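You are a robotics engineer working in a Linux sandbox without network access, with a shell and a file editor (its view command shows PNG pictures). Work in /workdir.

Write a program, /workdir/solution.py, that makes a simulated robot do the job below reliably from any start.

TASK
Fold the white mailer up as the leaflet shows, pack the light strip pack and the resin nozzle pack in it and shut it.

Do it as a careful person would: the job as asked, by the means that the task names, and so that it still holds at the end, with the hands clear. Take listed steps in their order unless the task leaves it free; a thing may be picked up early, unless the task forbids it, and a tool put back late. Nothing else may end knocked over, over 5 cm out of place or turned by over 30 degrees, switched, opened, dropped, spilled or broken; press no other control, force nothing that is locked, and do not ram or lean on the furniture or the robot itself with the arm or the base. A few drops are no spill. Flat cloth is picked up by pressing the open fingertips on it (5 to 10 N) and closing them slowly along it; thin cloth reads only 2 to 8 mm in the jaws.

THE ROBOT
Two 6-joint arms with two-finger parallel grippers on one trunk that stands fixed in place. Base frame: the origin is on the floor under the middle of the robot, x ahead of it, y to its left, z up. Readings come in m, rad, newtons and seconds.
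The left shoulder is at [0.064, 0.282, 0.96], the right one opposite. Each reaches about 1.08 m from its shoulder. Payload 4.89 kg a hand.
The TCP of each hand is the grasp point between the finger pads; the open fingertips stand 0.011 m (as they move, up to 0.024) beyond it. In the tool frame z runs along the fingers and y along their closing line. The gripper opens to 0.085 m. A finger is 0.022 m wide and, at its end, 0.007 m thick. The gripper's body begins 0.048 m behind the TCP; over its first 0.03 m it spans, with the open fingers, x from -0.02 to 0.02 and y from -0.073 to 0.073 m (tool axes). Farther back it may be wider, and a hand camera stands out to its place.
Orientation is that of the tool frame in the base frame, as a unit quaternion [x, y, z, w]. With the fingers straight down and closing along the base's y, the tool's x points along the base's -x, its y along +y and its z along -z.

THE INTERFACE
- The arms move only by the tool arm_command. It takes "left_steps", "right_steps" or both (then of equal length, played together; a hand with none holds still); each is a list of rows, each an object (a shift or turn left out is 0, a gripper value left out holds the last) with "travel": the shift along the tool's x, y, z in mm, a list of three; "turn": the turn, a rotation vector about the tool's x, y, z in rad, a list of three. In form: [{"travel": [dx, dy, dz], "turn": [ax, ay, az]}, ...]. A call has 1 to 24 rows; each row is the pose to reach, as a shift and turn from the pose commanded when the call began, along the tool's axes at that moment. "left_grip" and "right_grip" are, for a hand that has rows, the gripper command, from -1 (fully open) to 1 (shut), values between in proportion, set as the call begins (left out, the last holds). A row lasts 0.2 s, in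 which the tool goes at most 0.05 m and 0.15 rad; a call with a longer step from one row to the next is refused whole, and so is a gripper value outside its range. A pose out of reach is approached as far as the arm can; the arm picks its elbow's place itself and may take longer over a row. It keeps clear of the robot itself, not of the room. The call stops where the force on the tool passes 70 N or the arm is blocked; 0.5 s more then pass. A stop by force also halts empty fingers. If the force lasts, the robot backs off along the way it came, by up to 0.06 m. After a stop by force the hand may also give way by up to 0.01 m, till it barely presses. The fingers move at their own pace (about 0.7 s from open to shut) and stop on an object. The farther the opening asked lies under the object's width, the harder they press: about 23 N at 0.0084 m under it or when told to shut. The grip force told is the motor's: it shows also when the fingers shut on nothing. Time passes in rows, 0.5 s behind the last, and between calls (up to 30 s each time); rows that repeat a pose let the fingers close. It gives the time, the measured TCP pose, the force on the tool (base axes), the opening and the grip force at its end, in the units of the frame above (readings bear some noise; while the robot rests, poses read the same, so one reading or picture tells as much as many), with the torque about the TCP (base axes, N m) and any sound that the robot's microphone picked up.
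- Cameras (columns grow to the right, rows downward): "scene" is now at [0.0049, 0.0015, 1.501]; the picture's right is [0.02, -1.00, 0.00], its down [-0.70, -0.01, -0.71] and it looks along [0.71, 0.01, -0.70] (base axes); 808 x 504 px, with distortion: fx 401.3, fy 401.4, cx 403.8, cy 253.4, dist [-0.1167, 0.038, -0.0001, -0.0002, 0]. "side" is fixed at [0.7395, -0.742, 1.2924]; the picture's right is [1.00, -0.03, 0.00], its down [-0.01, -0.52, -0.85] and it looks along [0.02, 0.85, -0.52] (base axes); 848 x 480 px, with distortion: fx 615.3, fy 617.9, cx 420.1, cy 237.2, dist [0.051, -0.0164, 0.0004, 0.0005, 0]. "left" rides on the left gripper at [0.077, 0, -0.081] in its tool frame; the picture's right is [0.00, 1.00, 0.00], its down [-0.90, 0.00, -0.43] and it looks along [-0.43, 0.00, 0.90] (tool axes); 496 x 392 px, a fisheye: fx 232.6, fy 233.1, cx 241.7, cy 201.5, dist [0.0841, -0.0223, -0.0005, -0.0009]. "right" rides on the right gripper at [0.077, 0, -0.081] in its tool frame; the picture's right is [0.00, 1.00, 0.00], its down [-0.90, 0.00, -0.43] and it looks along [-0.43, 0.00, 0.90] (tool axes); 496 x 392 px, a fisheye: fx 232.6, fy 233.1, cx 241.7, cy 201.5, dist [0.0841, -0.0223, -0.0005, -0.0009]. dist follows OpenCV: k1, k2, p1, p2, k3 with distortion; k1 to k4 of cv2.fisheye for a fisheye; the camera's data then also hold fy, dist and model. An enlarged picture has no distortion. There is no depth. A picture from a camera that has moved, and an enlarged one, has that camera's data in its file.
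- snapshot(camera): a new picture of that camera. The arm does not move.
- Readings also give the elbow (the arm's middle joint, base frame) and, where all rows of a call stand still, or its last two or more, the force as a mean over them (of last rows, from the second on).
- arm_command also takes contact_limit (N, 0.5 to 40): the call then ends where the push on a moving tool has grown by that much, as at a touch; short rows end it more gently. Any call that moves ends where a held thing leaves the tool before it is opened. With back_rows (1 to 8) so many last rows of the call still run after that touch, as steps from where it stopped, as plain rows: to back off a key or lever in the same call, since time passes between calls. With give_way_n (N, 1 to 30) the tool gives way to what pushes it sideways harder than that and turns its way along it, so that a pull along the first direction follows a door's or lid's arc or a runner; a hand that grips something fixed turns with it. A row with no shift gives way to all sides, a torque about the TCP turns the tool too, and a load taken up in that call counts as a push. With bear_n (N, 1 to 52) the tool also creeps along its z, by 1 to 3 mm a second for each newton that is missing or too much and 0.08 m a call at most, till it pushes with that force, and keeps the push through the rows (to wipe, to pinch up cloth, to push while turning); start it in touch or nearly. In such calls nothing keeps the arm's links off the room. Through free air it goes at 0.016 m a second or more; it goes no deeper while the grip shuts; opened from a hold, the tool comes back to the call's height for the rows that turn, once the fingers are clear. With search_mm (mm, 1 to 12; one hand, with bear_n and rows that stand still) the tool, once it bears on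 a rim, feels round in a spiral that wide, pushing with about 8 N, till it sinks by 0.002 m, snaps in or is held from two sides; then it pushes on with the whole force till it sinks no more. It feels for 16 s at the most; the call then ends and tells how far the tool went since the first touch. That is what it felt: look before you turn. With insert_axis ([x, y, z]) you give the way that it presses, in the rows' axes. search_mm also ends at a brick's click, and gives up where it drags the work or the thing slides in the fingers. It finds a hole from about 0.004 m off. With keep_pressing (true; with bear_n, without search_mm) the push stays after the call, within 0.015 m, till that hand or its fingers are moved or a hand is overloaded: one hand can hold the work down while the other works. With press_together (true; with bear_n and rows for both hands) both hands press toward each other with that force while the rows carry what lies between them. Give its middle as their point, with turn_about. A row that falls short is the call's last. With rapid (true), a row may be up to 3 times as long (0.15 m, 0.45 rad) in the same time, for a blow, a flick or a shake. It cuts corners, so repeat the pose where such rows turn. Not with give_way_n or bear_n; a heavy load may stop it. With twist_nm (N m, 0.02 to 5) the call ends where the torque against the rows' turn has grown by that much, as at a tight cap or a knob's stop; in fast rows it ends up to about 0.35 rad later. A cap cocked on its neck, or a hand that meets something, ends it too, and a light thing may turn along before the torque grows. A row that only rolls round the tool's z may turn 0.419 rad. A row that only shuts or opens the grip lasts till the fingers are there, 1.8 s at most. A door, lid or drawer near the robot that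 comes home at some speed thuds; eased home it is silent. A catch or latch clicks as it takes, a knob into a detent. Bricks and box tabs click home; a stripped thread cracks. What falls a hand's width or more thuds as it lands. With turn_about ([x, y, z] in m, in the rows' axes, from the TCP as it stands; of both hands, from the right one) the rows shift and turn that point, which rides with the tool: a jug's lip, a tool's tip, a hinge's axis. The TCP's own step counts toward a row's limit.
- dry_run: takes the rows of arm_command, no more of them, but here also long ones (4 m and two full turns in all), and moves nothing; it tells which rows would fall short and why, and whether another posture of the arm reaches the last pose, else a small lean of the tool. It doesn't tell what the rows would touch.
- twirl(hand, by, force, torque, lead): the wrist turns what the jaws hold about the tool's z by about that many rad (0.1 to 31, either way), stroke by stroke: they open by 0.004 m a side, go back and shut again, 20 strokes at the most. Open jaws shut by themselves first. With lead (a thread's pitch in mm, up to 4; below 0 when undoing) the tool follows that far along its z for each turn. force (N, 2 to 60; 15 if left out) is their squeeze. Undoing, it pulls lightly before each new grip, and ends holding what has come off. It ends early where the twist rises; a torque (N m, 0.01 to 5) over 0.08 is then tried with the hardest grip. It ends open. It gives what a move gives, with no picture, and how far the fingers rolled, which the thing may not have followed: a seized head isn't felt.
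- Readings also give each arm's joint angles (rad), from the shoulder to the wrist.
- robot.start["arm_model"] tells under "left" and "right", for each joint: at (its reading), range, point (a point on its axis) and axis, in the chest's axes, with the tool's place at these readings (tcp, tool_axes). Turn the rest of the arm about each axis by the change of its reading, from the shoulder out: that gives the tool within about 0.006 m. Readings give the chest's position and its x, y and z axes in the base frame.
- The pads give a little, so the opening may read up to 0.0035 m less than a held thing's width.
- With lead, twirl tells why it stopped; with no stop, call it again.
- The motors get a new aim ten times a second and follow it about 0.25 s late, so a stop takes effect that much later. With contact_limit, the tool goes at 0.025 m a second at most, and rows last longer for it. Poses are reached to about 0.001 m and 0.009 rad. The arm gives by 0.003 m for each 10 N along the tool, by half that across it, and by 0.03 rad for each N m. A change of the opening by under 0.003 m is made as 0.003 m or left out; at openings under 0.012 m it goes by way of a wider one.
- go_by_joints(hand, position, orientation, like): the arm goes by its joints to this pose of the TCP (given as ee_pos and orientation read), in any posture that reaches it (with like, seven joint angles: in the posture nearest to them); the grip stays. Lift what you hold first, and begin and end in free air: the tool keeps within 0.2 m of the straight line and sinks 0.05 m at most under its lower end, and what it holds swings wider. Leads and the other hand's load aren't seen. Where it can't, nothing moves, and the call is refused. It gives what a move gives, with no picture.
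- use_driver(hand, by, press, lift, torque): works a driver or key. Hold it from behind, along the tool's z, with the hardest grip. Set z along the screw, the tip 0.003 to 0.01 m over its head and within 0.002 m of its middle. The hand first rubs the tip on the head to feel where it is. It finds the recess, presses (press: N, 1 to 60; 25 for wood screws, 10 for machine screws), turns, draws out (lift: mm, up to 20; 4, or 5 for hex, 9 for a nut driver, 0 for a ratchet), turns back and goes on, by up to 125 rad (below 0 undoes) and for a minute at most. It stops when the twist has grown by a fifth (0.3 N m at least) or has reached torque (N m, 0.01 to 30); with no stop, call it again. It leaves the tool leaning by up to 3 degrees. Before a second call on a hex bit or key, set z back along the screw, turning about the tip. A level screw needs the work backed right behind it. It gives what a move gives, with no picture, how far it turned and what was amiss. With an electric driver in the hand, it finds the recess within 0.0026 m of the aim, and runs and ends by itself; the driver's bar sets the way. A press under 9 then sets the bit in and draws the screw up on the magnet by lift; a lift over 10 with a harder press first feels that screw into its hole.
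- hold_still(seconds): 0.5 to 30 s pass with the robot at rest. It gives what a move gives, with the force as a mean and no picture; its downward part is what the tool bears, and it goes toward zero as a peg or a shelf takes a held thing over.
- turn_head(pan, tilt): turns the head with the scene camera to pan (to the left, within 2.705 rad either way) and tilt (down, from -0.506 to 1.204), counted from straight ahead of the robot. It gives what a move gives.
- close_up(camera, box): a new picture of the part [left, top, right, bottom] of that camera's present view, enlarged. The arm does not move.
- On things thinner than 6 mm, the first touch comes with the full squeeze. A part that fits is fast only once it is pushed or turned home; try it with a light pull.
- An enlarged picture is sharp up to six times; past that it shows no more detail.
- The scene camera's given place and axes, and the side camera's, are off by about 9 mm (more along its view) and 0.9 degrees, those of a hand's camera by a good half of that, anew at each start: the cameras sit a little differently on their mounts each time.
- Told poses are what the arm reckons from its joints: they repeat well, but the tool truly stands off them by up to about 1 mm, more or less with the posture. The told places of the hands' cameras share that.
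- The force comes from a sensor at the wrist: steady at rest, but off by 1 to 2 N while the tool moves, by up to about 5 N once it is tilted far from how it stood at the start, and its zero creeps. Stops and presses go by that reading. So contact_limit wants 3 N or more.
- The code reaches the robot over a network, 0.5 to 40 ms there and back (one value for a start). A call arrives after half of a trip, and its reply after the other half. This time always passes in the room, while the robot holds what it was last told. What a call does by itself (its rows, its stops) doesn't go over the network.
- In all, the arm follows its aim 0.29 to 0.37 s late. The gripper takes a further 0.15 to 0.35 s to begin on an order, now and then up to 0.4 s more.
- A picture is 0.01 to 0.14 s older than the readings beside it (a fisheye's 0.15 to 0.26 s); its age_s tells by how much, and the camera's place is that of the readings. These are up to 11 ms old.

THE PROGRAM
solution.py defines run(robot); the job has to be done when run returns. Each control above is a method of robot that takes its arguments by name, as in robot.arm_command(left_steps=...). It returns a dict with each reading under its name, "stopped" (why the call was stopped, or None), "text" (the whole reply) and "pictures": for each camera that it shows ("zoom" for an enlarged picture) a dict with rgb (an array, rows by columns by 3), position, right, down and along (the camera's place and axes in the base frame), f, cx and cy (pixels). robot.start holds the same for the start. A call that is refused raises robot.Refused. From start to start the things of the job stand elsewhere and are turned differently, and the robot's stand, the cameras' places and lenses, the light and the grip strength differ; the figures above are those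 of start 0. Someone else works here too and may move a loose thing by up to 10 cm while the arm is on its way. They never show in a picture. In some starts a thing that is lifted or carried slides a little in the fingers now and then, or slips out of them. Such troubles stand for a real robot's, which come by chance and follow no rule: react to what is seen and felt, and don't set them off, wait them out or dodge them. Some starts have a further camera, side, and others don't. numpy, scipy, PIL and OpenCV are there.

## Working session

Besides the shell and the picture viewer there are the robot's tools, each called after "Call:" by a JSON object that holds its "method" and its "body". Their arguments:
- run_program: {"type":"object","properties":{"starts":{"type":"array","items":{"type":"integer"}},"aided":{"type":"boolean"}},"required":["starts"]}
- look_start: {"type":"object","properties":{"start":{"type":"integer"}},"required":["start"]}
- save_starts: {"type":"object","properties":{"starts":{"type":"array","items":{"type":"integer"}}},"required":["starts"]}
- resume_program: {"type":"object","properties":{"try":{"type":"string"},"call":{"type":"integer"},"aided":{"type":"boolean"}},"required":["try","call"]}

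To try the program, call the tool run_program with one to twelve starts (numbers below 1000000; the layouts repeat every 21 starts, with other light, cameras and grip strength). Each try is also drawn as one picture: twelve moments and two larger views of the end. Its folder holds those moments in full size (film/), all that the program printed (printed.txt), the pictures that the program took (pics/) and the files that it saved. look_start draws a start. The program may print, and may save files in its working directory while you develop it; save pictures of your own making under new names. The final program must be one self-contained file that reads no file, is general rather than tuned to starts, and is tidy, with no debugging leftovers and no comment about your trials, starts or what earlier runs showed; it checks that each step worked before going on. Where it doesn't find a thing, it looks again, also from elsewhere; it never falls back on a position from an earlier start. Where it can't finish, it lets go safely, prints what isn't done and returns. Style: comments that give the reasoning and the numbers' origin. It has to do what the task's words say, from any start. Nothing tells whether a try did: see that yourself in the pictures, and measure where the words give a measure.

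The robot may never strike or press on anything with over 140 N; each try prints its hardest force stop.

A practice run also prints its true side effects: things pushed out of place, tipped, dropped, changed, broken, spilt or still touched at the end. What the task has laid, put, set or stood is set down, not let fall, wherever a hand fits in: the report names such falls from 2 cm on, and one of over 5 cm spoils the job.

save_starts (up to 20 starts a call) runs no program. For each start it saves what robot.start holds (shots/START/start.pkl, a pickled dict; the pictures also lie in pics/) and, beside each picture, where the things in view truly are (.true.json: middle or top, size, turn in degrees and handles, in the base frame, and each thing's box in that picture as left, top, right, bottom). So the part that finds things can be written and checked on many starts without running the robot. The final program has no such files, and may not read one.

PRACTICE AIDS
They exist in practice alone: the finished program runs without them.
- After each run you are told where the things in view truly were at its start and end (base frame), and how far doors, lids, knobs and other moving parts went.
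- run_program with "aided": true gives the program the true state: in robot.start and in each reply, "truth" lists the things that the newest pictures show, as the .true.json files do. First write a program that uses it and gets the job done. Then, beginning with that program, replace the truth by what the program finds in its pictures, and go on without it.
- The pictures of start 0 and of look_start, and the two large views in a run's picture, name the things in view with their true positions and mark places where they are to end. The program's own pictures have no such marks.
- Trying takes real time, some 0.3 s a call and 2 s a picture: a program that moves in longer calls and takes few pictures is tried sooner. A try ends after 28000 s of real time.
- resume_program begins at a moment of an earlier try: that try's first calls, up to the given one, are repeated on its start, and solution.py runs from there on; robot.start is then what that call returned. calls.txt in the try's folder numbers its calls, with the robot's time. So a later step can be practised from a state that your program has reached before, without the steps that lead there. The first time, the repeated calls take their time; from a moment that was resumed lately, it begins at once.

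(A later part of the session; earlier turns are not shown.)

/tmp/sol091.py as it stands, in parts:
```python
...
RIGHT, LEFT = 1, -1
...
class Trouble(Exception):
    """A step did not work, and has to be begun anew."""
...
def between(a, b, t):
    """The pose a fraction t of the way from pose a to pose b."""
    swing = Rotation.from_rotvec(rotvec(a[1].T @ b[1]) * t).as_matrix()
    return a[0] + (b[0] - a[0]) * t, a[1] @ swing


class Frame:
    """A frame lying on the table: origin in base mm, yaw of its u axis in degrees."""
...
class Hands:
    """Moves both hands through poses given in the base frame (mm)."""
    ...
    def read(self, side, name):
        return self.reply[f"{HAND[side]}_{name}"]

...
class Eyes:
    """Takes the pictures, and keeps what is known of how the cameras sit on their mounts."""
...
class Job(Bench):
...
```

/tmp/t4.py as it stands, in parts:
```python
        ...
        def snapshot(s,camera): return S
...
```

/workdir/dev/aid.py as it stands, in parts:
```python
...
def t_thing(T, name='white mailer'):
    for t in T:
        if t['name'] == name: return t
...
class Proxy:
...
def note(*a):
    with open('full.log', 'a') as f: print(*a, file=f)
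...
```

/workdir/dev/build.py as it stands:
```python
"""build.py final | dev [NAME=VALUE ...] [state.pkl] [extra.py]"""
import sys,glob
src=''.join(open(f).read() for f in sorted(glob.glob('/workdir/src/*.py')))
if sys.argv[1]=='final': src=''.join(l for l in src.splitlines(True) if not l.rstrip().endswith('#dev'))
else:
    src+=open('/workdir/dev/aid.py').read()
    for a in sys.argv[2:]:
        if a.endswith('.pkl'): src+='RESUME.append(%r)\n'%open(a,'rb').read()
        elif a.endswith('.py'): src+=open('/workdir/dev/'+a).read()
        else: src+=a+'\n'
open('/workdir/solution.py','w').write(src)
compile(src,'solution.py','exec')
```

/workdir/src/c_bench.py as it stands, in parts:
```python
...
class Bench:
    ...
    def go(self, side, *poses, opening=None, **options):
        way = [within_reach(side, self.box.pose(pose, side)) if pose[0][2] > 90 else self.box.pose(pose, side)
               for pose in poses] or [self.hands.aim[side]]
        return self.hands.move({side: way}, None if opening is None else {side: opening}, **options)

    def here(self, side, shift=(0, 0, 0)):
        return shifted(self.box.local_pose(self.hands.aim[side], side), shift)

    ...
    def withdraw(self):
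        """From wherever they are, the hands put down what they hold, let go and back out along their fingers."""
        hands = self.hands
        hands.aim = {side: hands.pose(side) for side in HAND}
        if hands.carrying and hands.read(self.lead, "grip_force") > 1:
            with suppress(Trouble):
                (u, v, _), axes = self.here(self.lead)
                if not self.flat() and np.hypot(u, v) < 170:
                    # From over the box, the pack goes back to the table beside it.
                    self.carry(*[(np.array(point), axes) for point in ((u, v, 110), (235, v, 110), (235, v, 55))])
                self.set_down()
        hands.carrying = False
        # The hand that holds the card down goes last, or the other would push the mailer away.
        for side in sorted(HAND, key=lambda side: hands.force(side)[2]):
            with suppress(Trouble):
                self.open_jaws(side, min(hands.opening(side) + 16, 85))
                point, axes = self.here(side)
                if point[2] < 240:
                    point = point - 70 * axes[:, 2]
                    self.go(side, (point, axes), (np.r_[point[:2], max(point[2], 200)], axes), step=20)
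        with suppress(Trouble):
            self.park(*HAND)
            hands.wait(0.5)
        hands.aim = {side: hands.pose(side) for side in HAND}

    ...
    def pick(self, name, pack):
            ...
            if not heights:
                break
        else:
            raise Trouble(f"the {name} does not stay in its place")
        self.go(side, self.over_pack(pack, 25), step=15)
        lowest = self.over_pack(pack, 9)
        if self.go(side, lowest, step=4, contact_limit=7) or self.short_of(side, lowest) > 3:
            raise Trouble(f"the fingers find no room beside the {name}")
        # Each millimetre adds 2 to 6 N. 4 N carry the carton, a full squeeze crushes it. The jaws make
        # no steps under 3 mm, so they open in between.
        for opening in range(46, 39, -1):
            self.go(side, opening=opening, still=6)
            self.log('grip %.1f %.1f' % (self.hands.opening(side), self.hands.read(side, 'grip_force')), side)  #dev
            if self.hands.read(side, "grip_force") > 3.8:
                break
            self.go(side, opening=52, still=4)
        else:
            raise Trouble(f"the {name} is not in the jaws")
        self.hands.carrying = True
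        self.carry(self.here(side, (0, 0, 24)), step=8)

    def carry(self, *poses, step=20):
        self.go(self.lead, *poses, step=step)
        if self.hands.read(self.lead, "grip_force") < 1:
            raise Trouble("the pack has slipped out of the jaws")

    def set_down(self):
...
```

Call:
{"method": "resume_program", "body": {"try": "091_start309", "call": 362, "aided": true}}

```text
start 309: the program ran to its end; ended at 985 s after 130 calls; force stops 0; side effects: none; picture: runs/097_start309/film.png
truly, at the start (base frame, m): white mailer middle [0.712, -0.062, 0.731], turned -89.0 degrees; light strip pack middle [0.804, -0.348, 0.738], turned -162.0 degrees; white mailer inside top [0.716, -0.062, 0.733], turned -89.0 degrees; resin nozzle pack middle [0.934, -0.288, 0.738], turned 143.0 degrees; white mailer left front ear middle [0.628, 0.045, 0.731], turned to -0.0 degrees (shut 90.0, open 0.0); white mailer left wall top middle [0.709, 0.089, 0.731], turned to 0.0 degrees (shut 90.0, open 0.0); white mailer left inner wall middle [0.708, 0.121, 0.731], turned to 0.0 degrees (shut 90.0, open 0.0); white mailer left outer wall middle [0.71, 0.056, 0.731], turned to -0.0 degrees (shut 90.0, open 0.0); white mailer front wall middle [0.629, -0.064, 0.731], turned to 0.0 degrees (shut 90.0, open 0.0); white mailer left back ear middle [0.792, 0.049, 0.731], turned to 0.0 degrees (shut 90.0, open 0.0); white mailer right inner wall middle [0.717, -0.245, 0.731], turned to 0.0 degrees (shut 90.0, open 0.0); white mailer right wall top middle [0.716, -0.213, 0.731], turned to 0.0 degrees (shut 90.0, open 0.0); white mailer right front ear middle [0.633, -0.172, 0.731], turned to -0.0 degrees (shut 90.0, open 0.0); white mailer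 back wall middle [0.796, -0.06, 0.731], turned to -0.0 degrees (shut 90.0, open 0.0); white mailer right outer wall middle [0.715, -0.18, 0.731], turned to -0.0 degrees (shut 90.0, open 0.0); white mailer left lid wing middle [0.876, 0.041, 0.731], turned to 0.0 degrees (shut 90.0, open 0.0)
truly, at the end (base frame, m): white mailer middle [0.651, -0.003, 0.731], turned -89.0 degrees; light strip pack middle [0.652, -0.049, 0.741], turned -179.0 degrees; white mailer inside top [0.655, -0.003, 0.733], turned -89.0 degrees; resin nozzle pack middle [0.935, -0.289, 0.738], turned 143.0 degrees; white mailer right lid wing middle [0.716, -0.101, 0.843], turned to 0.1 degrees (shut 90.0, open 0.0); leaflet middle [1.144, -0.06, 0.863], turned -90.0 degrees; blue polish bottle middle [0.67, 0.675, 0.767], turned -90.0 degrees; white mailer right back ear middle [0.682, -0.088, 0.76], turned to 89.5 degrees (shut 90.0, open 0.0); white mailer right outer wall middle [0.652, -0.091, 0.761], turned to 89.5 degrees (shut 90.0, open 0.0); white mailer right wall top middle [0.652, -0.088, 0.791], turned to 83.6 degrees (shut 90.0, open 0.0); white mailer right inner wall middle [0.652, -0.084, 0.762], turned to 95.7 degrees (shut 90.0, open 0.0); white mailer back wall middle [0.705, -0.002, 0.761], turned to 89.3 degrees (shut 90.0, open 0.0); white mailer lid middle [0.715, -0.002, 0.842], turned to -9.7 degrees (shut 90.0, open 0.0); white mailer tuck flap middle [0.729, -0.002, 0.919], turned to 0.0 degrees (shut 90.0, open 0.0); duster middle [0.836, 0.415, 0.746], its own corners [[0.791, 0.52, 0.733], [0.886, 0.459, 0.733], [0.779, 0.321, 0.733], [0.861, 0.412, 0.747]], 27% lying open; white mailer front wall middle [0.596, -0.004, 0.761], turned to 89.3 degrees (shut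 90.0, open 0.0)
truly, parts that move: white mailer left front ear turns from 90 (shut) to 0 (open) degrees: -0 at the start, -0 to -0 on the way, -0 at the end; white mailer left wall top turns from 90 (shut) to 0 (open) degrees: 0 at the start, 0 to 0 on the way, 0 at the end; white mailer left inner wall turns from 90 (shut) to 0 (open) degrees: 0 at the start, 0 to 0 on the way, 0 at the end; white mailer left outer wall turns from 90 (shut) to 0 (open) degrees: -0 at the start, -0 to -0 on the way, -0 at the end; white mailer front wall turns from 90 (shut) to 0 (open) degrees: 0 at the start, 0 to 89.3 on the way, 89.3 at the end; white mailer left back ear turns from 90 (shut) to 0 (open) degrees: 0 at the start, 0 to 0 on the way, 0 at the end; white mailer right inner wall turns from 90 (shut) to 0 (open) degrees: 0 at the start, 0 to 95.7 on the way, 95.7 at the end; white mailer right wall top turns from 90 (shut) to 0 (open) degrees: 0 at the start, 0 to 83.6 on the way, 83.6 at the end
48 ['w48.5 g0.2 F0.5', 'w48.5 g0.0 F0.1', ([0.934, -0.289, 0.738], 0, 143.0), 'w48.5 g0.1 F0.4', 'w48.5 g0.0 F0.4', 'w48.5 g0.0 F1.0', 'w48.5 g0.1 F1.0']
47.8 ['w48.1 g0.9 F0.2', 'w48.1 g1.3 F0.2', ([0.934, -0.289, 0.759], 0, 143.0), 'w48.1 g1.0 F0.2', 'w48.1 g1.6 F2.7', 'w48.1 g1.4 F1.3', 'w48.1 g0.6 F1.0']
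47.6 ['w48.1 g0.8 F0.2', 'w48.1 g0.4 F-0.2', ([0.934, -0.289, 0.759], 0, 143.0), 'w48.1 g0.5 F0.5', 'w48.1 g0.3 F1.2', 'w48.1 g1.0 F1.4', 'w48.1 g0.3 F1.4']
47.6 ['w48.1 g0.0 F0.4', 'w48.1 g0.1 F-0.8', ([0.934, -0.289, 0.738], 0, 143.0), 'w48.1 g0.0 F0.3', 'w48.1 g0.1 F0.1', 'w48.1 g0.0 F-0.2', 'w48.1 g0.0 F-0.2']
47.4 ['w48.1 g0.1 F0.5', 'w48.1 g0.0 F0.6', ([0.934, -0.289, 0.738], 0, 143.0), 'w48.1 g0.0 F1.2', 'w48.1 g0.0 F1.1', 'w48.1 g0.0 F0.5', 'w48.1 g0.0 F0.5']
47.4 ['w48.1 g0.1 F0.3', 'w48.1 g0.1 F0.3', ([0.934, -0.289, 0.738], 0, 143.0), 'w48.1 g0.1 F0.1', 'w48.1 g0.1 F0.5', 'w48.1 g0.0 F0.4', 'w48.1 g0.0 F0.3']
47.2 ['w47.7 g1.9 F-0.2', 'w47.7 g2.6 F-0.6', ([0.935, -0.289, 0.759], 0, 143.0), 'w47.7 g2.0 F0.1', 'w48.1 g1.9 F3.3', 'w48.1 g2.6 F3.3', 'w48.1 g2.4 F3.0']
47.2 ['w48.1 g0.9 F-0.2', 'w48.1 g0.9 F-0.8', ([0.934, -0.289, 0.759], 0, 143.0), 'w48.1 g0.5 F0.1', 'w48.1 g0.9 F1.3', 'w48.1 g0.8 F2.0', 'w48.1 g0.7 F1.2']
47 ['w47.7 g2.3 F-0.4', 'w47.7 g2.7 F-0.2', ([0.934, -0.289, 0.758], 0, 143.0), 'w47.7 g2.8 F0.3', 'w47.7 g3.3 F3.5', 'w47.7 g3.3 F3.4', 'w47.7 g2.7 F3.2']
47 ['w48.1 g1.2 F-0.4', 'w48.1 g1.2 F-0.3', ([0.935, -0.289, 0.759], 0, 143.0), 'w48.1 g0.3 F-0.1', 'w48.1 g0.6 F1.1', 'w48.1 g1.4 F1.4', 'w48.1 g0.2 F1.4']
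```

```bash
cd /workdir && python3 - <<'EOF'
def sub(path, old, new):
    s = open(path).read()
    assert s.count(old) == 1, (path, old, s.count(old))
    open(path, 'w').write(s.replace(old, new))
c = 'src/c_bench.py'
sub(c, '''        # Each millimetre adds 2 to 6 N. 4 N carry the carton, a full squeeze crushes it. The jaws make
        # no steps under 3 mm, so they open in between.
        for opening in range(46, 39, -1):
            self.go(side, opening=opening, still=6)
            self.log('grip %.1f %.1f' % (self.hands.opening(side), self.hands.read(side, 'grip_force')), side)  #dev
            if self.hands.read(side, "grip_force") > 3.8:
                break
            self.go(side, opening=52, still=4)
        else:
            raise Trouble(f"the {name} is not in the jaws")
        self.hands.carrying = True
        self.carry(self.here(side, (0, 0, 24)), step=8)

    def carry(self, *poses, step=20):
        self.go(self.lead, *poses, step=step)
        if self.hands.read(self.lead, "grip_force") < 1:
            raise Trouble("the pack has slipped out of the jaws")
''', '''        self.grip_lightly(name)
        self.carry(self.here(side, (0, 0, 24)), step=8)

    def grip_lightly(self, name):
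        """A grip of 2 N bears several times the carton's weight, and one of 4 N may already dent it.

        Each millimetre under its 48 mm adds 2 to 3 N, and the jaws miss their aim by up to half a
        millimetre: so they creep up on it. They make no steps under 3 mm, and open in between.
        """
        side = self.lead
        for opening in np.arange(47.3, 44, -0.2):
            self.go(side, opening=opening, still=6)
            note('  grip %.1f: %.1f %.1f' % (opening, self.hands.opening(side), self.hands.read(side, 'grip_force')))  #dev
            if self.hands.read(side, "grip_force") > 1.7:
                self.hands.carrying = True
                return
            self.go(side, opening=52, still=4)
        raise Trouble(f"the {name} is not in the jaws")

    def has_pack(self):
        """Empty jaws read up to 0.3 N."""
        return self.hands.carrying and self.hands.read(self.lead, "grip_force") > 0.4

    def carry(self, *poses, step=20):
        self.go(self.lead, *poses, step=step)
        note('  carried %.1f' % self.hands.read(self.lead, 'grip_force'))  #dev
        if not self.has_pack():
            raise Trouble("the pack has slipped out of the jaws")
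''')
sub(c, '''        if hands.carrying and hands.read(self.lead, "grip_force") > 1:
''', '''        if self.has_pack():
''')
EOF
cat > dev/xg5.py <<'EOF'

def run(robot):
    P = Proxy(robot); job = Job.__new__(Job); H = job.hands = Hands(P); side = job.lead = RIGHT
    job.box = Frame([651, -3, 730], -89); job.eyes = Eyes(H)
    low = job.here(side)
    for k in range(10):
        job.grip_lightly('pack')
        job.carry(job.here(side, (0, 0, 24)), step=8)
        job.carry(job.here(side, (0, -150, 0)), job.here(side, (0, -150, 50)), job.here(side))
        P.snapshot(camera='right'); t = t_thing(P.T, 'resin nozzle pack'); note('   ', t and (t['centre'], t['tilt'], t['yaw']))
        job.go(side, low, step=4); H.carrying = False
        job.go(side, opening=66, still=4)
    print(open('full.log').read())
EOF
python3 dev/build.py dev xg5.py
```

```text
(no output)
```

Call:
{"method": "resume_program", "body": {"try": "091_start309", "call": 362, "aided": true}}

```text
start 309: the program ran to its end; ended at 968 s after 80 calls; force stops 0; side effects: none; picture: runs/098_start309/film.png
truly, at the start (base frame, m): white mailer middle [0.712, -0.062, 0.731], turned -89.0 degrees; light strip pack middle [0.804, -0.348, 0.738], turned -162.0 degrees; white mailer inside top [0.716, -0.062, 0.733], turned -89.0 degrees; resin nozzle pack middle [0.934, -0.288, 0.738], turned 143.0 degrees; white mailer left front ear middle [0.628, 0.045, 0.731], turned to -0.0 degrees (shut 90.0, open 0.0); white mailer left wall top middle [0.709, 0.089, 0.731], turned to 0.0 degrees (shut 90.0, open 0.0); white mailer left inner wall middle [0.708, 0.121, 0.731], turned to 0.0 degrees (shut 90.0, open 0.0); white mailer left outer wall middle [0.71,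 0.056, 0.731], turned to -0.0 degrees (shut 90.0, open 0.0); white mailer front wall middle [0.629, -0.064, 0.731], turned to 0.0 degrees (shut 90.0, open 0.0); white mailer left back ear middle [0.792, 0.049, 0.731], turned to 0.0 degrees (shut 90.0, open 0.0); white mailer right inner wall middle [0.717, -0.245, 0.731], turned to 0.0 degrees (shut 90.0, open 0.0); white mailer right wall top middle [0.716, -0.213, 0.731], turned to 0.0 degrees (shut 90.0, open 0.0); white mailer right front ear middle [0.633, -0.172, 0.731], turned to -0.0 degrees (shut 90.0, open 0.0); white mailer back wall middle [0.796, -0.06, 0.731], turned to -0.0 degrees (shut 90.0, open 0.0); white mailer right outer wall middle [0.715, -0.18, 0.731], turned to -0.0 degrees (shut 90.0, open 0.0); white mailer left lid wing middle [0.876, 0.041, 0.731], turned to 0.0 degrees (shut 90.0, open 0.0)
truly, at the end (base frame, m): white mailer middle [0.651, -0.003, 0.731], turned -89.0 degrees; light strip pack middle [0.652, -0.049, 0.741], turned -179.0 degrees; white mailer inside top [0.655, -0.003, 0.733], turned -89.0 degrees; resin nozzle pack middle [0.934, -0.289, 0.738], turned 143.0 degrees; white mailer right lid wing middle [0.716, -0.101, 0.843], turned to 0.1 degrees (shut 90.0, open 0.0); leaflet middle [1.144, -0.06, 0.863], turned -90.0 degrees; blue polish bottle middle [0.67, 0.675, 0.767], turned -90.0 degrees; white mailer right back ear middle [0.682, -0.088, 0.76], turned to 89.5 degrees (shut 90.0, open 0.0); white mailer right outer wall middle [0.652, -0.091, 0.761], turned to 89.5 degrees (shut 90.0, open 0.0); white mailer right wall top middle [0.652, -0.088, 0.791], turned to 83.6 degrees (shut 90.0, open 0.0); white mailer right inner wall middle [0.652, -0.084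, 0.762], turned to 95.7 degrees (shut 90.0, open 0.0); white mailer back wall middle [0.705, -0.002, 0.761], turned to 89.3 degrees (shut 90.0, open 0.0); white mailer lid middle [0.715, -0.002, 0.842], turned to -9.7 degrees (shut 90.0, open 0.0); white mailer tuck flap middle [0.729, -0.002, 0.919], turned to 0.0 degrees (shut 90.0, open 0.0); duster middle [0.836, 0.415, 0.746], its own corners [[0.791, 0.52, 0.733], [0.886, 0.459, 0.733], [0.779, 0.321, 0.733], [0.861, 0.412, 0.747]], 27% lying open; white mailer front wall middle [0.596, -0.004, 0.761], turned to 89.3 degrees (shut 90.0, open 0.0)
truly, parts that move: white mailer left front ear turns from 90 (shut) to 0 (open) degrees: -0 at the start, -0 to -0 on the way, -0 at the end; white mailer left wall top turns from 90 (shut) to 0 (open) degrees: 0 at the start, 0 to 0 on the way, 0 at the end; white mailer left inner wall turns from 90 (shut) to 0 (open) degrees: 0 at the start, 0 to 0 on the way, 0 at the end; white mailer left outer wall turns from 90 (shut) to 0 (open) degrees: -0 at the start, -0 to -0 on the way, -0 at the end; white mailer front wall turns from 90 (shut) to 0 (open) degrees: 0 at the start, 0 to 89.3 on the way, 89.3 at the end; white mailer left back ear turns from 90 (shut) to 0 (open) degrees: 0 at the start, 0 to 0 on the way, 0 at the end; white mailer right inner wall turns from 90 (shut) to 0 (open) degrees: 0 at the start, 0 to 95.7 on the way, 95.7 at the end; white mailer right wall top turns from 90 (shut) to 0 (open) degrees: 0 at the start, 0 to 83.6 on the way, 83.6 at the end
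  grip 47.3: 48.1 1.6
  grip 47.1: 48.1 2.7
  carried 3.3
  carried 2.8
    ([0.933, -0.289, 0.762], 0, 143.0)
  grip 47.3: 48.1 0.7
  grip 47.1: 48.1 2.7
  carried 2.6
  carried 2.7
    ([0.934, -0.289, 0.763], 0, 143.0)
  grip 47.3: 48.1 0.6
  grip 47.1: 48.1 2.7
  carried 1.8
  carried 2.2
    ([0.933, -0.288, 0.762], 0, 143.0)
  grip 47.3: 48.1 1.5
  grip 47.1: 48.1 2.2
  carried 2.7
  carried 3.1
    ([0.934, -0.288, 0.762], 0, 143.0)
  grip 47.3: 48.1 0.6
  grip 47.1: 47.7 2.9
  carried 2.8
  carried 2.7
    ([0.934, -0.289, 0.762], 0, 143.0)
  grip 47.3: 48.1 0.3
  grip 47.1: 47.7 2.4
  carried 3.1
  carried 2.5
    ([0.934, -0.288, 0.762], 0, 143.0)
  grip 47.3: 48.1 0.8
  grip 47.1: 47.7 2.6
  carried 2.4
  carried 2.8
    ([0.934, -0.288, 0.762], 0, 143.0)
  grip 47.3: 48.1 0.9
  grip 47.1: 47.7 2.7
  carried 2.4
  carried 3.0
    ([0.933, -0.289, 0.762], 0, 143.0)
  grip 47.3: 48.1 0.5
  grip 47.1: 47.7 2.7
  carried 2.5
  carried 3.0
    ([0.933, -0.288, 0.763], 0, 143.0)
  grip 47.3: 48.1 0.9
  grip 47.1: 47.7 3.1
  carried 2.9
  carried 2.5
    ([0.934, -0.289, 0.763], 0, 143.0)
```

```bash
cd /workdir && python3 dev/build.py final && cp solution.py /tmp/sol099.py && awk 'length>120' solution.py
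```

```text
(no output)
```

Call:
{"method": "run_program", "body": {"starts": [312,313,314,315,316,317,318,319,320,321,322,323]}}

```text
start 312: the program ran to its end; ended at 1081 s after 474 calls; force stops 0; side effects: none; picture: runs/099_start312/film.png
truly, at the start (base frame, m): white mailer middle [0.736, -0.046, 0.731], turned -88.0 degrees; light strip pack middle [0.85, -0.219, 0.738], turned 156.0 degrees; white mailer inside top [0.74, -0.046, 0.733], turned -88.0 degrees; resin nozzle pack middle [0.882, -0.322, 0.738], turned 66.0 degrees; white mailer left front ear middle [0.649, 0.059, 0.731], turned to -0.0 degrees (shut 90.0, open 0.0); white mailer left inner wall middle [0.728, 0.137, 0.731], turned to 0.0 degrees (shut 90.0, open 0.0); white mailer left wall top middle [0.73, 0.105, 0.731], turned to 0.0 degrees (shut 90.0, open 0.0); white mailer left outer wall middle [0.731, 0.072, 0.731], turned to -0.0 degrees (shut 90.0, open 0.0); white mailer front wall middle [0.652, -0.049, 0.731], turned to 0.0 degrees (shut 90.0, open 0.0); white mailer left back ear middle [0.813, 0.066, 0.731], turned to 0.0 degrees (shut 90.0, open 0.0); white mailer right front ear middle [0.658, -0.158, 0.731], turned to -0.0 degrees (shut 90.0, open 0.0); white mailer right inner wall middle [0.743, -0.229, 0.731], turned to 0.0 degrees (shut 90.0, open 0.0); white mailer right wall top middle [0.742, -0.197, 0.731], turned to 0.0 degrees (shut 90.0, open 0.0); white mailer right outer wall middle [0.74, -0.164, 0.731], turned to -0.0 degrees (shut 90.0, open 0.0); white mailer back wall middle [0.819, -0.043, 0.731], turned to -0.0 degrees (shut 90.0, open 0.0); white mailer left lid wing middle [0.898, 0.059, 0.731], turned to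 0.0 degrees (shut 90.0, open 0.0)
truly, at the end (base frame, m): white mailer middle [0.666, -0.004, 0.731], turned -88.0 degrees; light strip pack middle [0.67, -0.051, 0.741], turned -177.0 degrees; white mailer inside top [0.67, -0.004, 0.733], turned -88.0 degrees; resin nozzle pack middle [0.664, 0.014, 0.741], turned 2.0 degrees; water bottle middle [0.36, -0.75, 0.976], turned -180.0 degrees; blue polish bottle middle [0.67, 0.675, 0.767], turned -90.0 degrees; white paint jar cap middle [0.48, -0.76, 0.707], turned -105.0 degrees; rinsing glass middle [0.36, -0.89, 0.938], turned -180.0 degrees; paint drawer middle [0.32, -0.807, 0.698], slid to 0.0 (shut 0.0, open 0.33); duster middle [0.836, 0.416, 0.746], its own corners [[0.791, 0.52, 0.733], [0.886, 0.46, 0.733], [0.779, 0.322, 0.733], [0.861, 0.412, 0.747]], 27% lying open
truly, parts that move: white mailer left front ear turns from 90 (shut) to 0 (open) degrees: -0 at the start, -12.4 to 147.6 on the way, 89.5 at the end; white mailer left inner wall turns from 90 (shut) to 0 (open) degrees: 0 at the start, 0 to 119.3 on the way, 90.2 at the end; white mailer left wall top turns from 90 (shut) to 0 (open) degrees: 0 at the start, -0.3 to 90.5 on the way, 89.1 at the end; white mailer left outer wall turns from 90 (shut) to 0 (open) degrees: -0 at the start, -0 to 91.5 on the way, 89.5 at the end; white mailer front wall turns from 90 (shut) to 0 (open) degrees: 0 at the start, 0 to 140.8 on the way, 89.5 at the end; white mailer left back ear turns from 90 (shut) to 0 (open) degrees: 0 at the start, -14.4 to 145.5 on the way, 89.5 at the end; white mailer right front ear turns from 90 (shut) to 0 (open) degrees: -0 at the start, -12.4 to 144.8 on the way, 89.5 at the end; white mailer right inner wall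 turns from 90 (shut) to 0 (open) degrees: 0 at the start, 0 to 109.5 on the way, 89.1 at the end
The mailer is folded, packed and shut.

start 313: the program ran to its end; ended at 1056 s after 463 calls; force stops 0; side effects: none; picture: runs/099_start313/film.png
truly, at the start (base frame, m): white mailer middle [0.713, -0.119, 0.731], turned -95.0 degrees; light strip pack middle [0.823, -0.401, 0.738], turned -132.0 degrees; white mailer inside top [0.717, -0.119, 0.733], turned -95.0 degrees; resin nozzle pack middle [0.955, -0.394, 0.738], turned -32.0 degrees; white mailer right inner wall middle [0.697, -0.301, 0.731], turned to 0.0 degrees (shut 90.0, open 0.0); white mailer right wall top middle [0.7, -0.269, 0.731], turned to 0.0 degrees (shut 90.0, open 0.0); white mailer right front ear middle [0.622, -0.22, 0.731], turned to -0.0 degrees (shut 90.0, open 0.0); white mailer right outer wall middle [0.703, -0.236, 0.731], turned to -0.0 degrees (shut 90.0, open 0.0); white mailer left inner wall middle [0.729, 0.064, 0.731], turned to 0.0 degrees (shut 90.0, open 0.0); white mailer left front ear middle [0.641, -0.003, 0.731], turned to -0.0 degrees (shut 90.0, open 0.0); white mailer left wall top middle [0.727, 0.032, 0.731], turned to 0.0 degrees (shut 90.0, open 0.0); white mailer left outer wall middle [0.724, -0.001, 0.731], turned to -0.0 degrees (shut 90.0, open 0.0); white mailer right back ear middle [0.786, -0.234, 0.731], turned to 0.0 degrees (shut 90.0, open 0.0); white mailer left back ear middle [0.805, -0.018, 0.731], turned to 0.0 degrees (shut 90.0, open 0.0); white mailer front wall middle [0.631, -0.111, 0.731], turned to 0.0 degrees (shut 90.0, open 0.0); white mailer right lid wing middle [0.87, -0.231, 0.731], turned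 to 0.0 degrees (shut 90.0, open 0.0)
truly, at the end (base frame, m): white mailer middle [0.666, -0.054, 0.731], turned -89.0 degrees; light strip pack middle [0.661, -0.101, 0.741], turned 180.0 degrees; white mailer inside top [0.67, -0.054, 0.733], turned -89.0 degrees; resin nozzle pack middle [0.668, -0.035, 0.741], turned 1.0 degrees; water bottle middle [0.36, -0.8, 0.976], turned -180.0 degrees; blue polish bottle middle [0.67, 0.625, 0.767], turned -90.0 degrees; white paint jar cap middle [0.48, -0.81, 0.707], turned -105.0 degrees
truly, parts that move: white mailer right inner wall turns from 90 (shut) to 0 (open) degrees: 0 at the start, 0 to 103.5 on the way, 88.2 at the end; white mailer right wall top turns from 90 (shut) to 0 (open) degrees: 0 at the start, -0.2 to 99.5 on the way, 91.1 at the end; white mailer right front ear turns from 90 (shut) to 0 (open) degrees: -0 at the start, -13.2 to 145.2 on the way, 89.5 at the end; white mailer right outer wall turns from 90 (shut) to 0 (open) degrees: -0 at the start, -0 to 90.4 on the way, 89.5 at the end; white mailer left inner wall turns from 90 (shut) to 0 (open) degrees: 0 at the start, 0 to 119.8 on the way, 93.9 at the end; white mailer left front ear turns from 90 (shut) to 0 (open) degrees: -0 at the start, -13.2 to 149.8 on the way, 89.5 at the end; white mailer left wall top turns from 90 (shut) to 0 (open) degrees: 0 at the start, -0.2 to 86.8 on the way, 85.4 at the end; white mailer left outer wall turns from 90 (shut) to 0 (open) degrees: -0 at the start, -0 to 91.8 on the way, 89.5 at the end
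The mailer is folded, packed and shut.

start 314: the program ran to its end; ended at 1883 s after 781 calls; force stops 2, the hardest at 70 N; side effects: none; picture: runs/099_start314/film.png
truly, at the start (base frame, m): white mailer middle [0.562, 0.62, 0.731], turned 3.0 degrees; light strip pack middle [0.7, 0.292, 0.738], turned -156.0 degrees; white mailer inside top [0.562, 0.624, 0.733], turned 3.0 degrees; resin nozzle pack middle [0.764, 0.414, 0.738], turned -177.0 degrees; white mailer left front ear middle [0.458, 0.532, 0.731], turned to -0.0 degrees (shut 90.0, open 0.0); white mailer left wall top middle [0.412, 0.612, 0.731], turned to 0.0 degrees (shut 90.0, open 0.0); white mailer left inner wall middle [0.379, 0.61, 0.731], turned to 0.0 degrees (shut 90.0, open 0.0); white mailer left outer wall middle [0.444, 0.614, 0.731], turned to -0.0 degrees (shut 90.0, open 0.0); white mailer front wall middle [0.566, 0.537, 0.731], turned to 0.0 degrees (shut 90.0, open 0.0); water bottle cap middle [0.75, -0.17, 1.051], turned -135.0 degrees; water bottle middle [0.75, -0.17, 0.976], turned -135.0 degrees; white mailer left back ear middle [0.45, 0.696, 0.731], turned to 0.0 degrees (shut 90.0, open 0.0); white mailer right front ear middle [0.675, 0.543, 0.731], turned to -0.0 degrees (shut 90.0, open 0.0); white mailer back wall middle [0.558, 0.703, 0.731], turned to -0.0 degrees (shut 90.0, open 0.0)
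truly, at the end (base frame, m): white mailer middle [0.65, 0.403, 0.731], turned -77.0 degrees; light strip pack middle [0.642, 0.446, 0.741], turned -170.0 degrees; white mailer inside top [0.654, 0.404, 0.733], turned -77.0 degrees; resin nozzle pack middle [0.656, 0.379, 0.741], turned -168.0 degrees; water bottle middle [0.75, -0.17, 0.976], turned -135.0 degrees; water bottle cap middle [0.75, -0.17, 1.051], turned -135.0 degrees; blue polish bottle middle [-0.039, 1.057, 0.767], turned -45.0 degrees; hull grey paint jar middle [0.644, -0.318, 0.69], turned -60.0 degrees; yellow paint jar middle [0.7, -0.233, 0.69], turned -60.0 degrees; rinsing glass middle [0.849, -0.269, 0.938], turned -135.0 degrees; duster middle [0.262, 0.991, 0.746], its own corners [[0.156, 1.033, 0.733], [0.266, 1.058, 0.733], [0.288, 0.884, 0.733], [0.282, 1.006, 0.747]], 27% lying open; paint drawer middle [0.761, -0.238, 0.698], slid to 0.0 (shut 0.0, open 0.33)
truly, parts that move: white mailer left front ear turns from 90 (shut) to 0 (open) degrees: -0 at the start, -13.3 to 150.6 on the way, 89.5 at the end; white mailer left wall top turns from 90 (shut) to 0 (open) degrees: 0 at the start, -0.1 to 99.6 on the way, 93.4 at the end; white mailer left inner wall turns from 90 (shut) to 0 (open) degrees: 0 at the start, 0 to 110.3 on the way, 85.9 at the end; white mailer left outer wall turns from 90 (shut) to 0 (open) degrees: -0 at the start, -0 to 90.4 on the way, 89.6 at the end; white mailer front wall turns from 90 (shut) to 0 (open) degrees: 0 at the start, 0 to 141.2 on the way, 90.9 at the end; white mailer left back ear turns from 90 (shut) to 0 (open) degrees: 0 at the start, -13.9 to 141.7 on the way, 89.5 at the end; white mailer right front ear turns from 90 (shut)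 to 0 (open) degrees: -0 at the start, -13.3 to 149.6 on the way, 89.5 at the end; white mailer back wall turns from 90 (shut) to 0 (open) degrees: -0 at the start, -0 to 142.8 on the way, 91.3 at the end
While trying to fold the front and back walls: a hand was stopped (stopped in row 8 (left hand): the force on the tool passed its limit at 70 N (the readings are from after the stop); the commanded pose is now the measured one).
While trying to fold and lock the left wall: the mailer has been moved.
While trying to fold and lock the left wall: a hand was stopped (stopped in row 14 (right hand): the force on the tool passed its limit at 70 N (the readings are from after the stop); the commanded pose is now the measured one).
While trying to fold and lock the left wall: the holding hand found nothing to press on.
While trying to shut the lid: the lid is not shut.
While trying to shut the lid: the lid is not shut.
While trying to shut the lid: the lid is not shut.
While trying to shut the lid: the lid is not shut.
Not done: shut the lid

start 315: the program ran to its end; ended at 1104 s after 483 calls; force stops 0; side effects: none; picture: runs/099_start315/film.png
truly, at the start (base frame, m): white mailer middle [0.756, 0.07, 0.731], turned -129.0 degrees; light strip pack middle [0.754, -0.207, 0.738], turned -160.0 degrees; white mailer inside top [0.759, 0.067, 0.733], turned -129.0 degrees; resin nozzle pack middle [0.916, -0.22, 0.738], turned -143.0 degrees; white mailer left front ear middle [0.759, 0.206, 0.731], turned to -0.0 degrees (shut 90.0, open 0.0); white mailer front wall middle [0.691, 0.122, 0.731], turned to 0.0 degrees (shut 90.0, open 0.0); white mailer left outer wall middle [0.83, 0.162, 0.731], turned to -0.0 degrees (shut 90.0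, open 0.0); white mailer left wall top middle [0.85, 0.188, 0.731], turned to 0.0 degrees (shut 90.0, open 0.0); white mailer left inner wall middle [0.87, 0.213, 0.731], turned to 0.0 degrees (shut 90.0, open 0.0); white mailer right front ear middle [0.624, 0.036, 0.731], turned to -0.0 degrees (shut 90.0, open 0.0); white mailer left back ear middle [0.888, 0.104, 0.731], turned to 0.0 degrees (shut 90.0, open 0.0); duster middle [0.836, 0.466, 0.746], its own corners [[0.791, 0.57, 0.733], [0.886, 0.51, 0.733], [0.779, 0.372, 0.733], [0.861, 0.462, 0.747]], 27% lying open; white mailer right inner wall middle [0.642, -0.073, 0.731], turned to 0.0 degrees (shut 90.0, open 0.0); white mailer right outer wall middle [0.683, -0.022, 0.731], turned to -0.0 degrees (shut 90.0, open 0.0); white mailer back wall middle [0.821, 0.018, 0.731], turned to -0.0 degrees (shut 90.0, open 0.0); white mailer right wall top middle [0.662, -0.048, 0.731], turned to 0.0 degrees (shut 90.0, open 0.0)
truly, at the end (base frame, m): white mailer middle [0.668, 0.041, 0.731], turned -87.0 degrees; light strip pack middle [0.676, -0.004, 0.741], turned -173.0 degrees; white mailer inside top [0.672, 0.041, 0.733], turned -87.0 degrees; resin nozzle pack middle [0.669, 0.06, 0.741], turned -176.0 degrees; water bottle middle [0.36, -0.7, 0.976], turned -180.0 degrees; blue polish bottle middle [0.67, 0.725, 0.767], turned -90.0 degrees; rinsing glass middle [0.36, -0.84, 0.938], turned -180.0 degrees; white paint jar middle [0.48, -0.71, 0.69], turned -105.0 degrees; paint drawer middle [0.32, -0.757, 0.698], slid to 0.0 (shut 0.0, open 0.33); duster middle [0.836, 0.466, 0.746], its own corners [[0.791, 0.57, 0.733], [0.886, 0.51, 0.733], [0.779, 0.372, 0.733], [0.861, 0.462, 0.747]], 27%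 lying open
truly, parts that move: white mailer left front ear turns from 90 (shut) to 0 (open) degrees: -0 at the start, -13.5 to 147.5 on the way, 89.5 at the end; white mailer front wall turns from 90 (shut) to 0 (open) degrees: 0 at the start, 0 to 141.3 on the way, 89.5 at the end; white mailer left outer wall turns from 90 (shut) to 0 (open) degrees: -0 at the start, -0 to 91.8 on the way, 89.5 at the end; white mailer left wall top turns from 90 (shut) to 0 (open) degrees: 0 at the start, -0.2 to 89.5 on the way, 88.1 at the end; white mailer left inner wall turns from 90 (shut) to 0 (open) degrees: 0 at the start, 0 to 116 on the way, 91.2 at the end; white mailer right front ear turns from 90 (shut) to 0 (open) degrees: -0 at the start, -13.5 to 143.8 on the way, 89.5 at the end; white mailer left back ear turns from 90 (shut) to 0 (open) degrees: 0 at the start, -12.3 to 146 on the way, 89.5 at the end; white mailer right inner wall turns from 90 (shut) to 0 (open) degrees: 0 at the start, 0 to 102.6 on the way, 98.6 at the end
The mailer is folded, packed and shut.

start 316: the program ran to its end; ended at 1109 s after 491 calls; force stops 0; side effects: none; picture: runs/099_start316/film.png
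truly, at the start (base frame, m): white mailer middle [0.734, -0.133, 0.731], turned -78.0 degrees; light strip pack middle [0.812, -0.469, 0.738], turned 142.0 degrees; white mailer inside top [0.738, -0.132, 0.733], turned -78.0 degrees; resin nozzle pack middle [0.942, -0.374, 0.738], turned -49.0 degrees; water bottle cap middle [0.41, -0.85, 1.051], turned 180.0 degrees; water bottle middle [0.41, -0.85, 0.976], turned -180.0 degrees; white mailer left inner wall middle [0.696, 0.046, 0.731], turned to 0.0 degrees (shut 90.0, open 0.0); white mailer left wall top middle [0.703, 0.015, 0.731], turned to 0.0 degrees (shut 90.0, open 0.0); white mailer left front ear middle [0.631, -0.044, 0.731], turned to -0.0 degrees (shut 90.0, open 0.0); white mailer left outer wall middle [0.709, -0.018, 0.731], turned to -0.0 degrees (shut 90.0, open 0.0); white mailer left back ear middle [0.792, -0.009, 0.731], turned to 0.0 degrees (shut 90.0, open 0.0); rinsing glass middle [0.41, -0.99, 0.938], turned -180.0 degrees; white mailer front wall middle [0.653, -0.15, 0.731], turned to -0.0 degrees (shut 90.0, open 0.0); white mailer back wall middle [0.816, -0.115, 0.731], turned to -0.0 degrees (shut 90.0, open 0.0); white mailer left lid wing middle [0.876, -0.001, 0.731], turned to 0.0 degrees (shut 90.0, open 0.0); yellow paint jar cap middle [0.33, -0.86, 0.707], turned -105.0 degrees
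truly, at the end (base frame, m): white mailer middle [0.715, -0.102, 0.731], turned -88.0 degrees; light strip pack middle [0.718, -0.148, 0.741], turned -179.0 degrees; white mailer inside top [0.719, -0.102, 0.733], turned -88.0 degrees; resin nozzle pack middle [0.717, -0.083, 0.741], turned 2.0 degrees; water bottle middle [0.41, -0.85, 0.976], turned -180.0 degrees; blue polish bottle middle [0.72, 0.575, 0.767], turned -90.0 degrees; white paint jar cap middle [0.53, -0.86, 0.707], turned -105.0 degrees; white paint jar middle [0.53, -0.86, 0.69], turned -105.0 degrees
truly, parts that move: white mailer left inner wall turns from 90 (shut) to 0 (open) degrees: 0 at the start, 0 to 123.2 on the way, 88.4 at the end; white mailer left wall top turns from 90 (shut) to 0 (open) degrees: 0 at the start, -0.2 to 92.3 on the way, 90.9 at the end; white mailer left front ear turns from 90 (shut) to 0 (open) degrees: -0 at the start, -12 to 149.6 on the way, 89.5 at the end; white mailer left outer wall turns from 90 (shut) to 0 (open) degrees: -0 at the start, -0 to 91.8 on the way, 89.5 at the end; white mailer left back ear turns from 90 (shut) to 0 (open) degrees: 0 at the start, -12 to 145 on the way, 89.5 at the end; white mailer front wall turns from 90 (shut) to 0 (open) degrees: -0 at the start, -0 to 140.6 on the way, 89.5 at the end; white mailer back wall turns from 90 (shut) to 0 (open) degrees: -0 at the start, -0 to 141.9 on the way, 90.9 at the end; white mailer left lid wing turns from 90 (shut) to 0 (open) degrees: 0 at the start, 0 to 151.7 on the way, 90.5 at the end
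The mailer is folded, packed and shut.

start 317: the program ran to its end; ended at 1126 s after 501 calls; force stops 0; side effects: none; picture: runs/099_start317/film.png
truly, at the start (base frame, m): white mailer middle [0.776, -0.029, 0.731], turned -122.0 degrees; light strip pack middle [0.639, -0.374, 0.738], turned -86.0 degrees; white mailer inside top [0.779, -0.031, 0.733], turned -122.0 degrees; resin nozzle pack middle [0.87, -0.323, 0.738], turned 178.0 degrees; white mailer right inner wall middle [0.679, -0.184, 0.731], turned to 0.0 degrees (shut 90.0, open 0.0); white mailer front wall middle [0.705, 0.015, 0.731], turned to 0.0 degrees (shut 90.0, open 0.0); white mailer right wall top middle [0.696, -0.157, 0.731], turned to 0.0 degrees (shut 90.0, open 0.0); white mailer right front ear middle [0.649, -0.077, 0.731], turned to -0.0 degrees (shut 90.0, open 0.0); white mailer right back ear middle [0.788, -0.164, 0.731], turned to 0.0 degrees (shut 90.0, open 0.0); white mailer left front ear middle [0.764, 0.107, 0.731], turned to -0.0 degrees (shut 90.0, open 0.0); white mailer right outer wall middle [0.714, -0.129, 0.731], turned to -0.0 degrees (shut 90.0, open 0.0); white mailer right lid wing middle [0.865, -0.2, 0.731], turned to 0.0 degrees (shut 90.0, open 0.0); white mailer left outer wall middle [0.839, 0.071, 0.731], turned to -0.0 degrees (shut 90.0, open 0.0); white mailer left wall top middle [0.856, 0.099, 0.731], turned to 0.0 degrees (shut 90.0, open 0.0); white mailer left inner wall middle [0.873, 0.127, 0.731], turned to 0.0 degrees (shut 90.0, open 0.0); white mailer back wall middle [0.847, -0.073, 0.731], turned to -0.0 degrees (shut 90.0, open 0.0)
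truly, at the end (base frame, m): white mailer middle [0.665, -0.008, 0.731], turned -87.0 degrees; light strip pack middle [0.673, -0.051, 0.741], turned 7.0 degrees; white mailer inside top [0.669, -0.008, 0.733], turned -87.0 degrees; resin nozzle pack middle [0.664, 0.011, 0.741], turned -176.0 degrees; water bottle middle [0.36, -0.75, 0.976], turned -180.0 degrees; blue polish bottle middle [0.67, 0.675, 0.767], turned -90.0 degrees; rinsing glass middle [0.36, -0.89, 0.938], turned -180.0 degrees; paint drawer middle [0.32, -0.807, 0.698], slid to 0.0 (shut 0.0, open 0.33); duster middle [0.836, 0.416, 0.746], its own corners [[0.791, 0.52, 0.733], [0.886, 0.46, 0.733], [0.779, 0.322, 0.733], [0.861, 0.412, 0.747]], 27% lying open
truly, parts that move: white mailer right inner wall turns from 90 (shut) to 0 (open) degrees: 0 at the start, 0 to 100.2 on the way, 86.8 at the end; white mailer front wall turns from 90 (shut) to 0 (open) degrees: 0 at the start, 0 to 139.3 on the way, 89.5 at the end; white mailer right wall top turns from 90 (shut) to 0 (open) degrees: 0 at the start, -0.1 to 99.5 on the way, 92.5 at the end; white mailer right front ear turns from 90 (shut) to 0 (open) degrees: -0 at the start, -9.3 to 144.5 on the way, 89.5 at the end; white mailer right back ear turns from 90 (shut) to 0 (open) degrees: 0 at the start, -11.6 to 144.9 on the way, 89.5 at the end; white mailer left front ear turns from 90 (shut) to 0 (open) degrees: -0 at the start, -9.3 to 148.4 on the way, 89.5 at the end; white mailer right outer wall turns from 90 (shut) to 0 (open) degrees: -0 at the start, -0 to 90.4 on the way, 89.5 at the end; white mailer right lid wing turns from 90 (shut) to 0 (open) degrees: 0 at the start, 0 to 155 on the way, 92.5 at the end
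The mailer is folded, packed and shut.

start 318: the program ran to its end; ended at 1137 s after 506 calls; force stops 0; side effects: none; picture: runs/099_start318/film.png
truly, at the start (base frame, m): white mailer middle [0.763, -0.078, 0.731], turned -68.0 degrees; light strip pack middle [0.959, -0.217, 0.738], turned -127.0 degrees; white mailer inside top [0.767, -0.077, 0.733], turned -68.0 degrees; resin nozzle pack middle [0.934, -0.359, 0.738], turned 127.0 degrees; white mailer right front ear middle [0.727, -0.209, 0.731], turned to -0.0 degrees (shut 90.0, open 0.0); white mailer left inner wall middle [0.696, 0.092, 0.731], turned to 0.0 degrees (shut 90.0, open 0.0); white mailer front wall middle [0.686, -0.109, 0.731], turned to 0.0 degrees (shut 90.0, open 0.0); white mailer left front ear middle [0.647, -0.007, 0.731], turned to -0.0 degrees (shut 90.0, open 0.0); white mailer left wall top middle [0.708, 0.062, 0.731], turned to 0.0 degrees (shut 90.0, open 0.0); white mailer right inner wall middle [0.831, -0.249, 0.731], turned to 0.0 degrees (shut 90.0, open 0.0); white mailer right wall top middle [0.819, -0.219, 0.731], turned to 0.0 degrees (shut 90.0, open 0.0); white mailer right outer wall middle [0.807, -0.188, 0.731], turned to -0.0 degrees (shut 90.0, open 0.0); white mailer left outer wall middle [0.72, 0.032, 0.731], turned to -0.0 degrees (shut 90.0, open 0.0); white mailer left back ear middle [0.8, 0.053, 0.731], turned to 0.0 degrees (shut 90.0, open 0.0); white mailer right back ear middle [0.88, -0.149, 0.731], turned to 0.0 degrees (shut 90.0, open 0.0)
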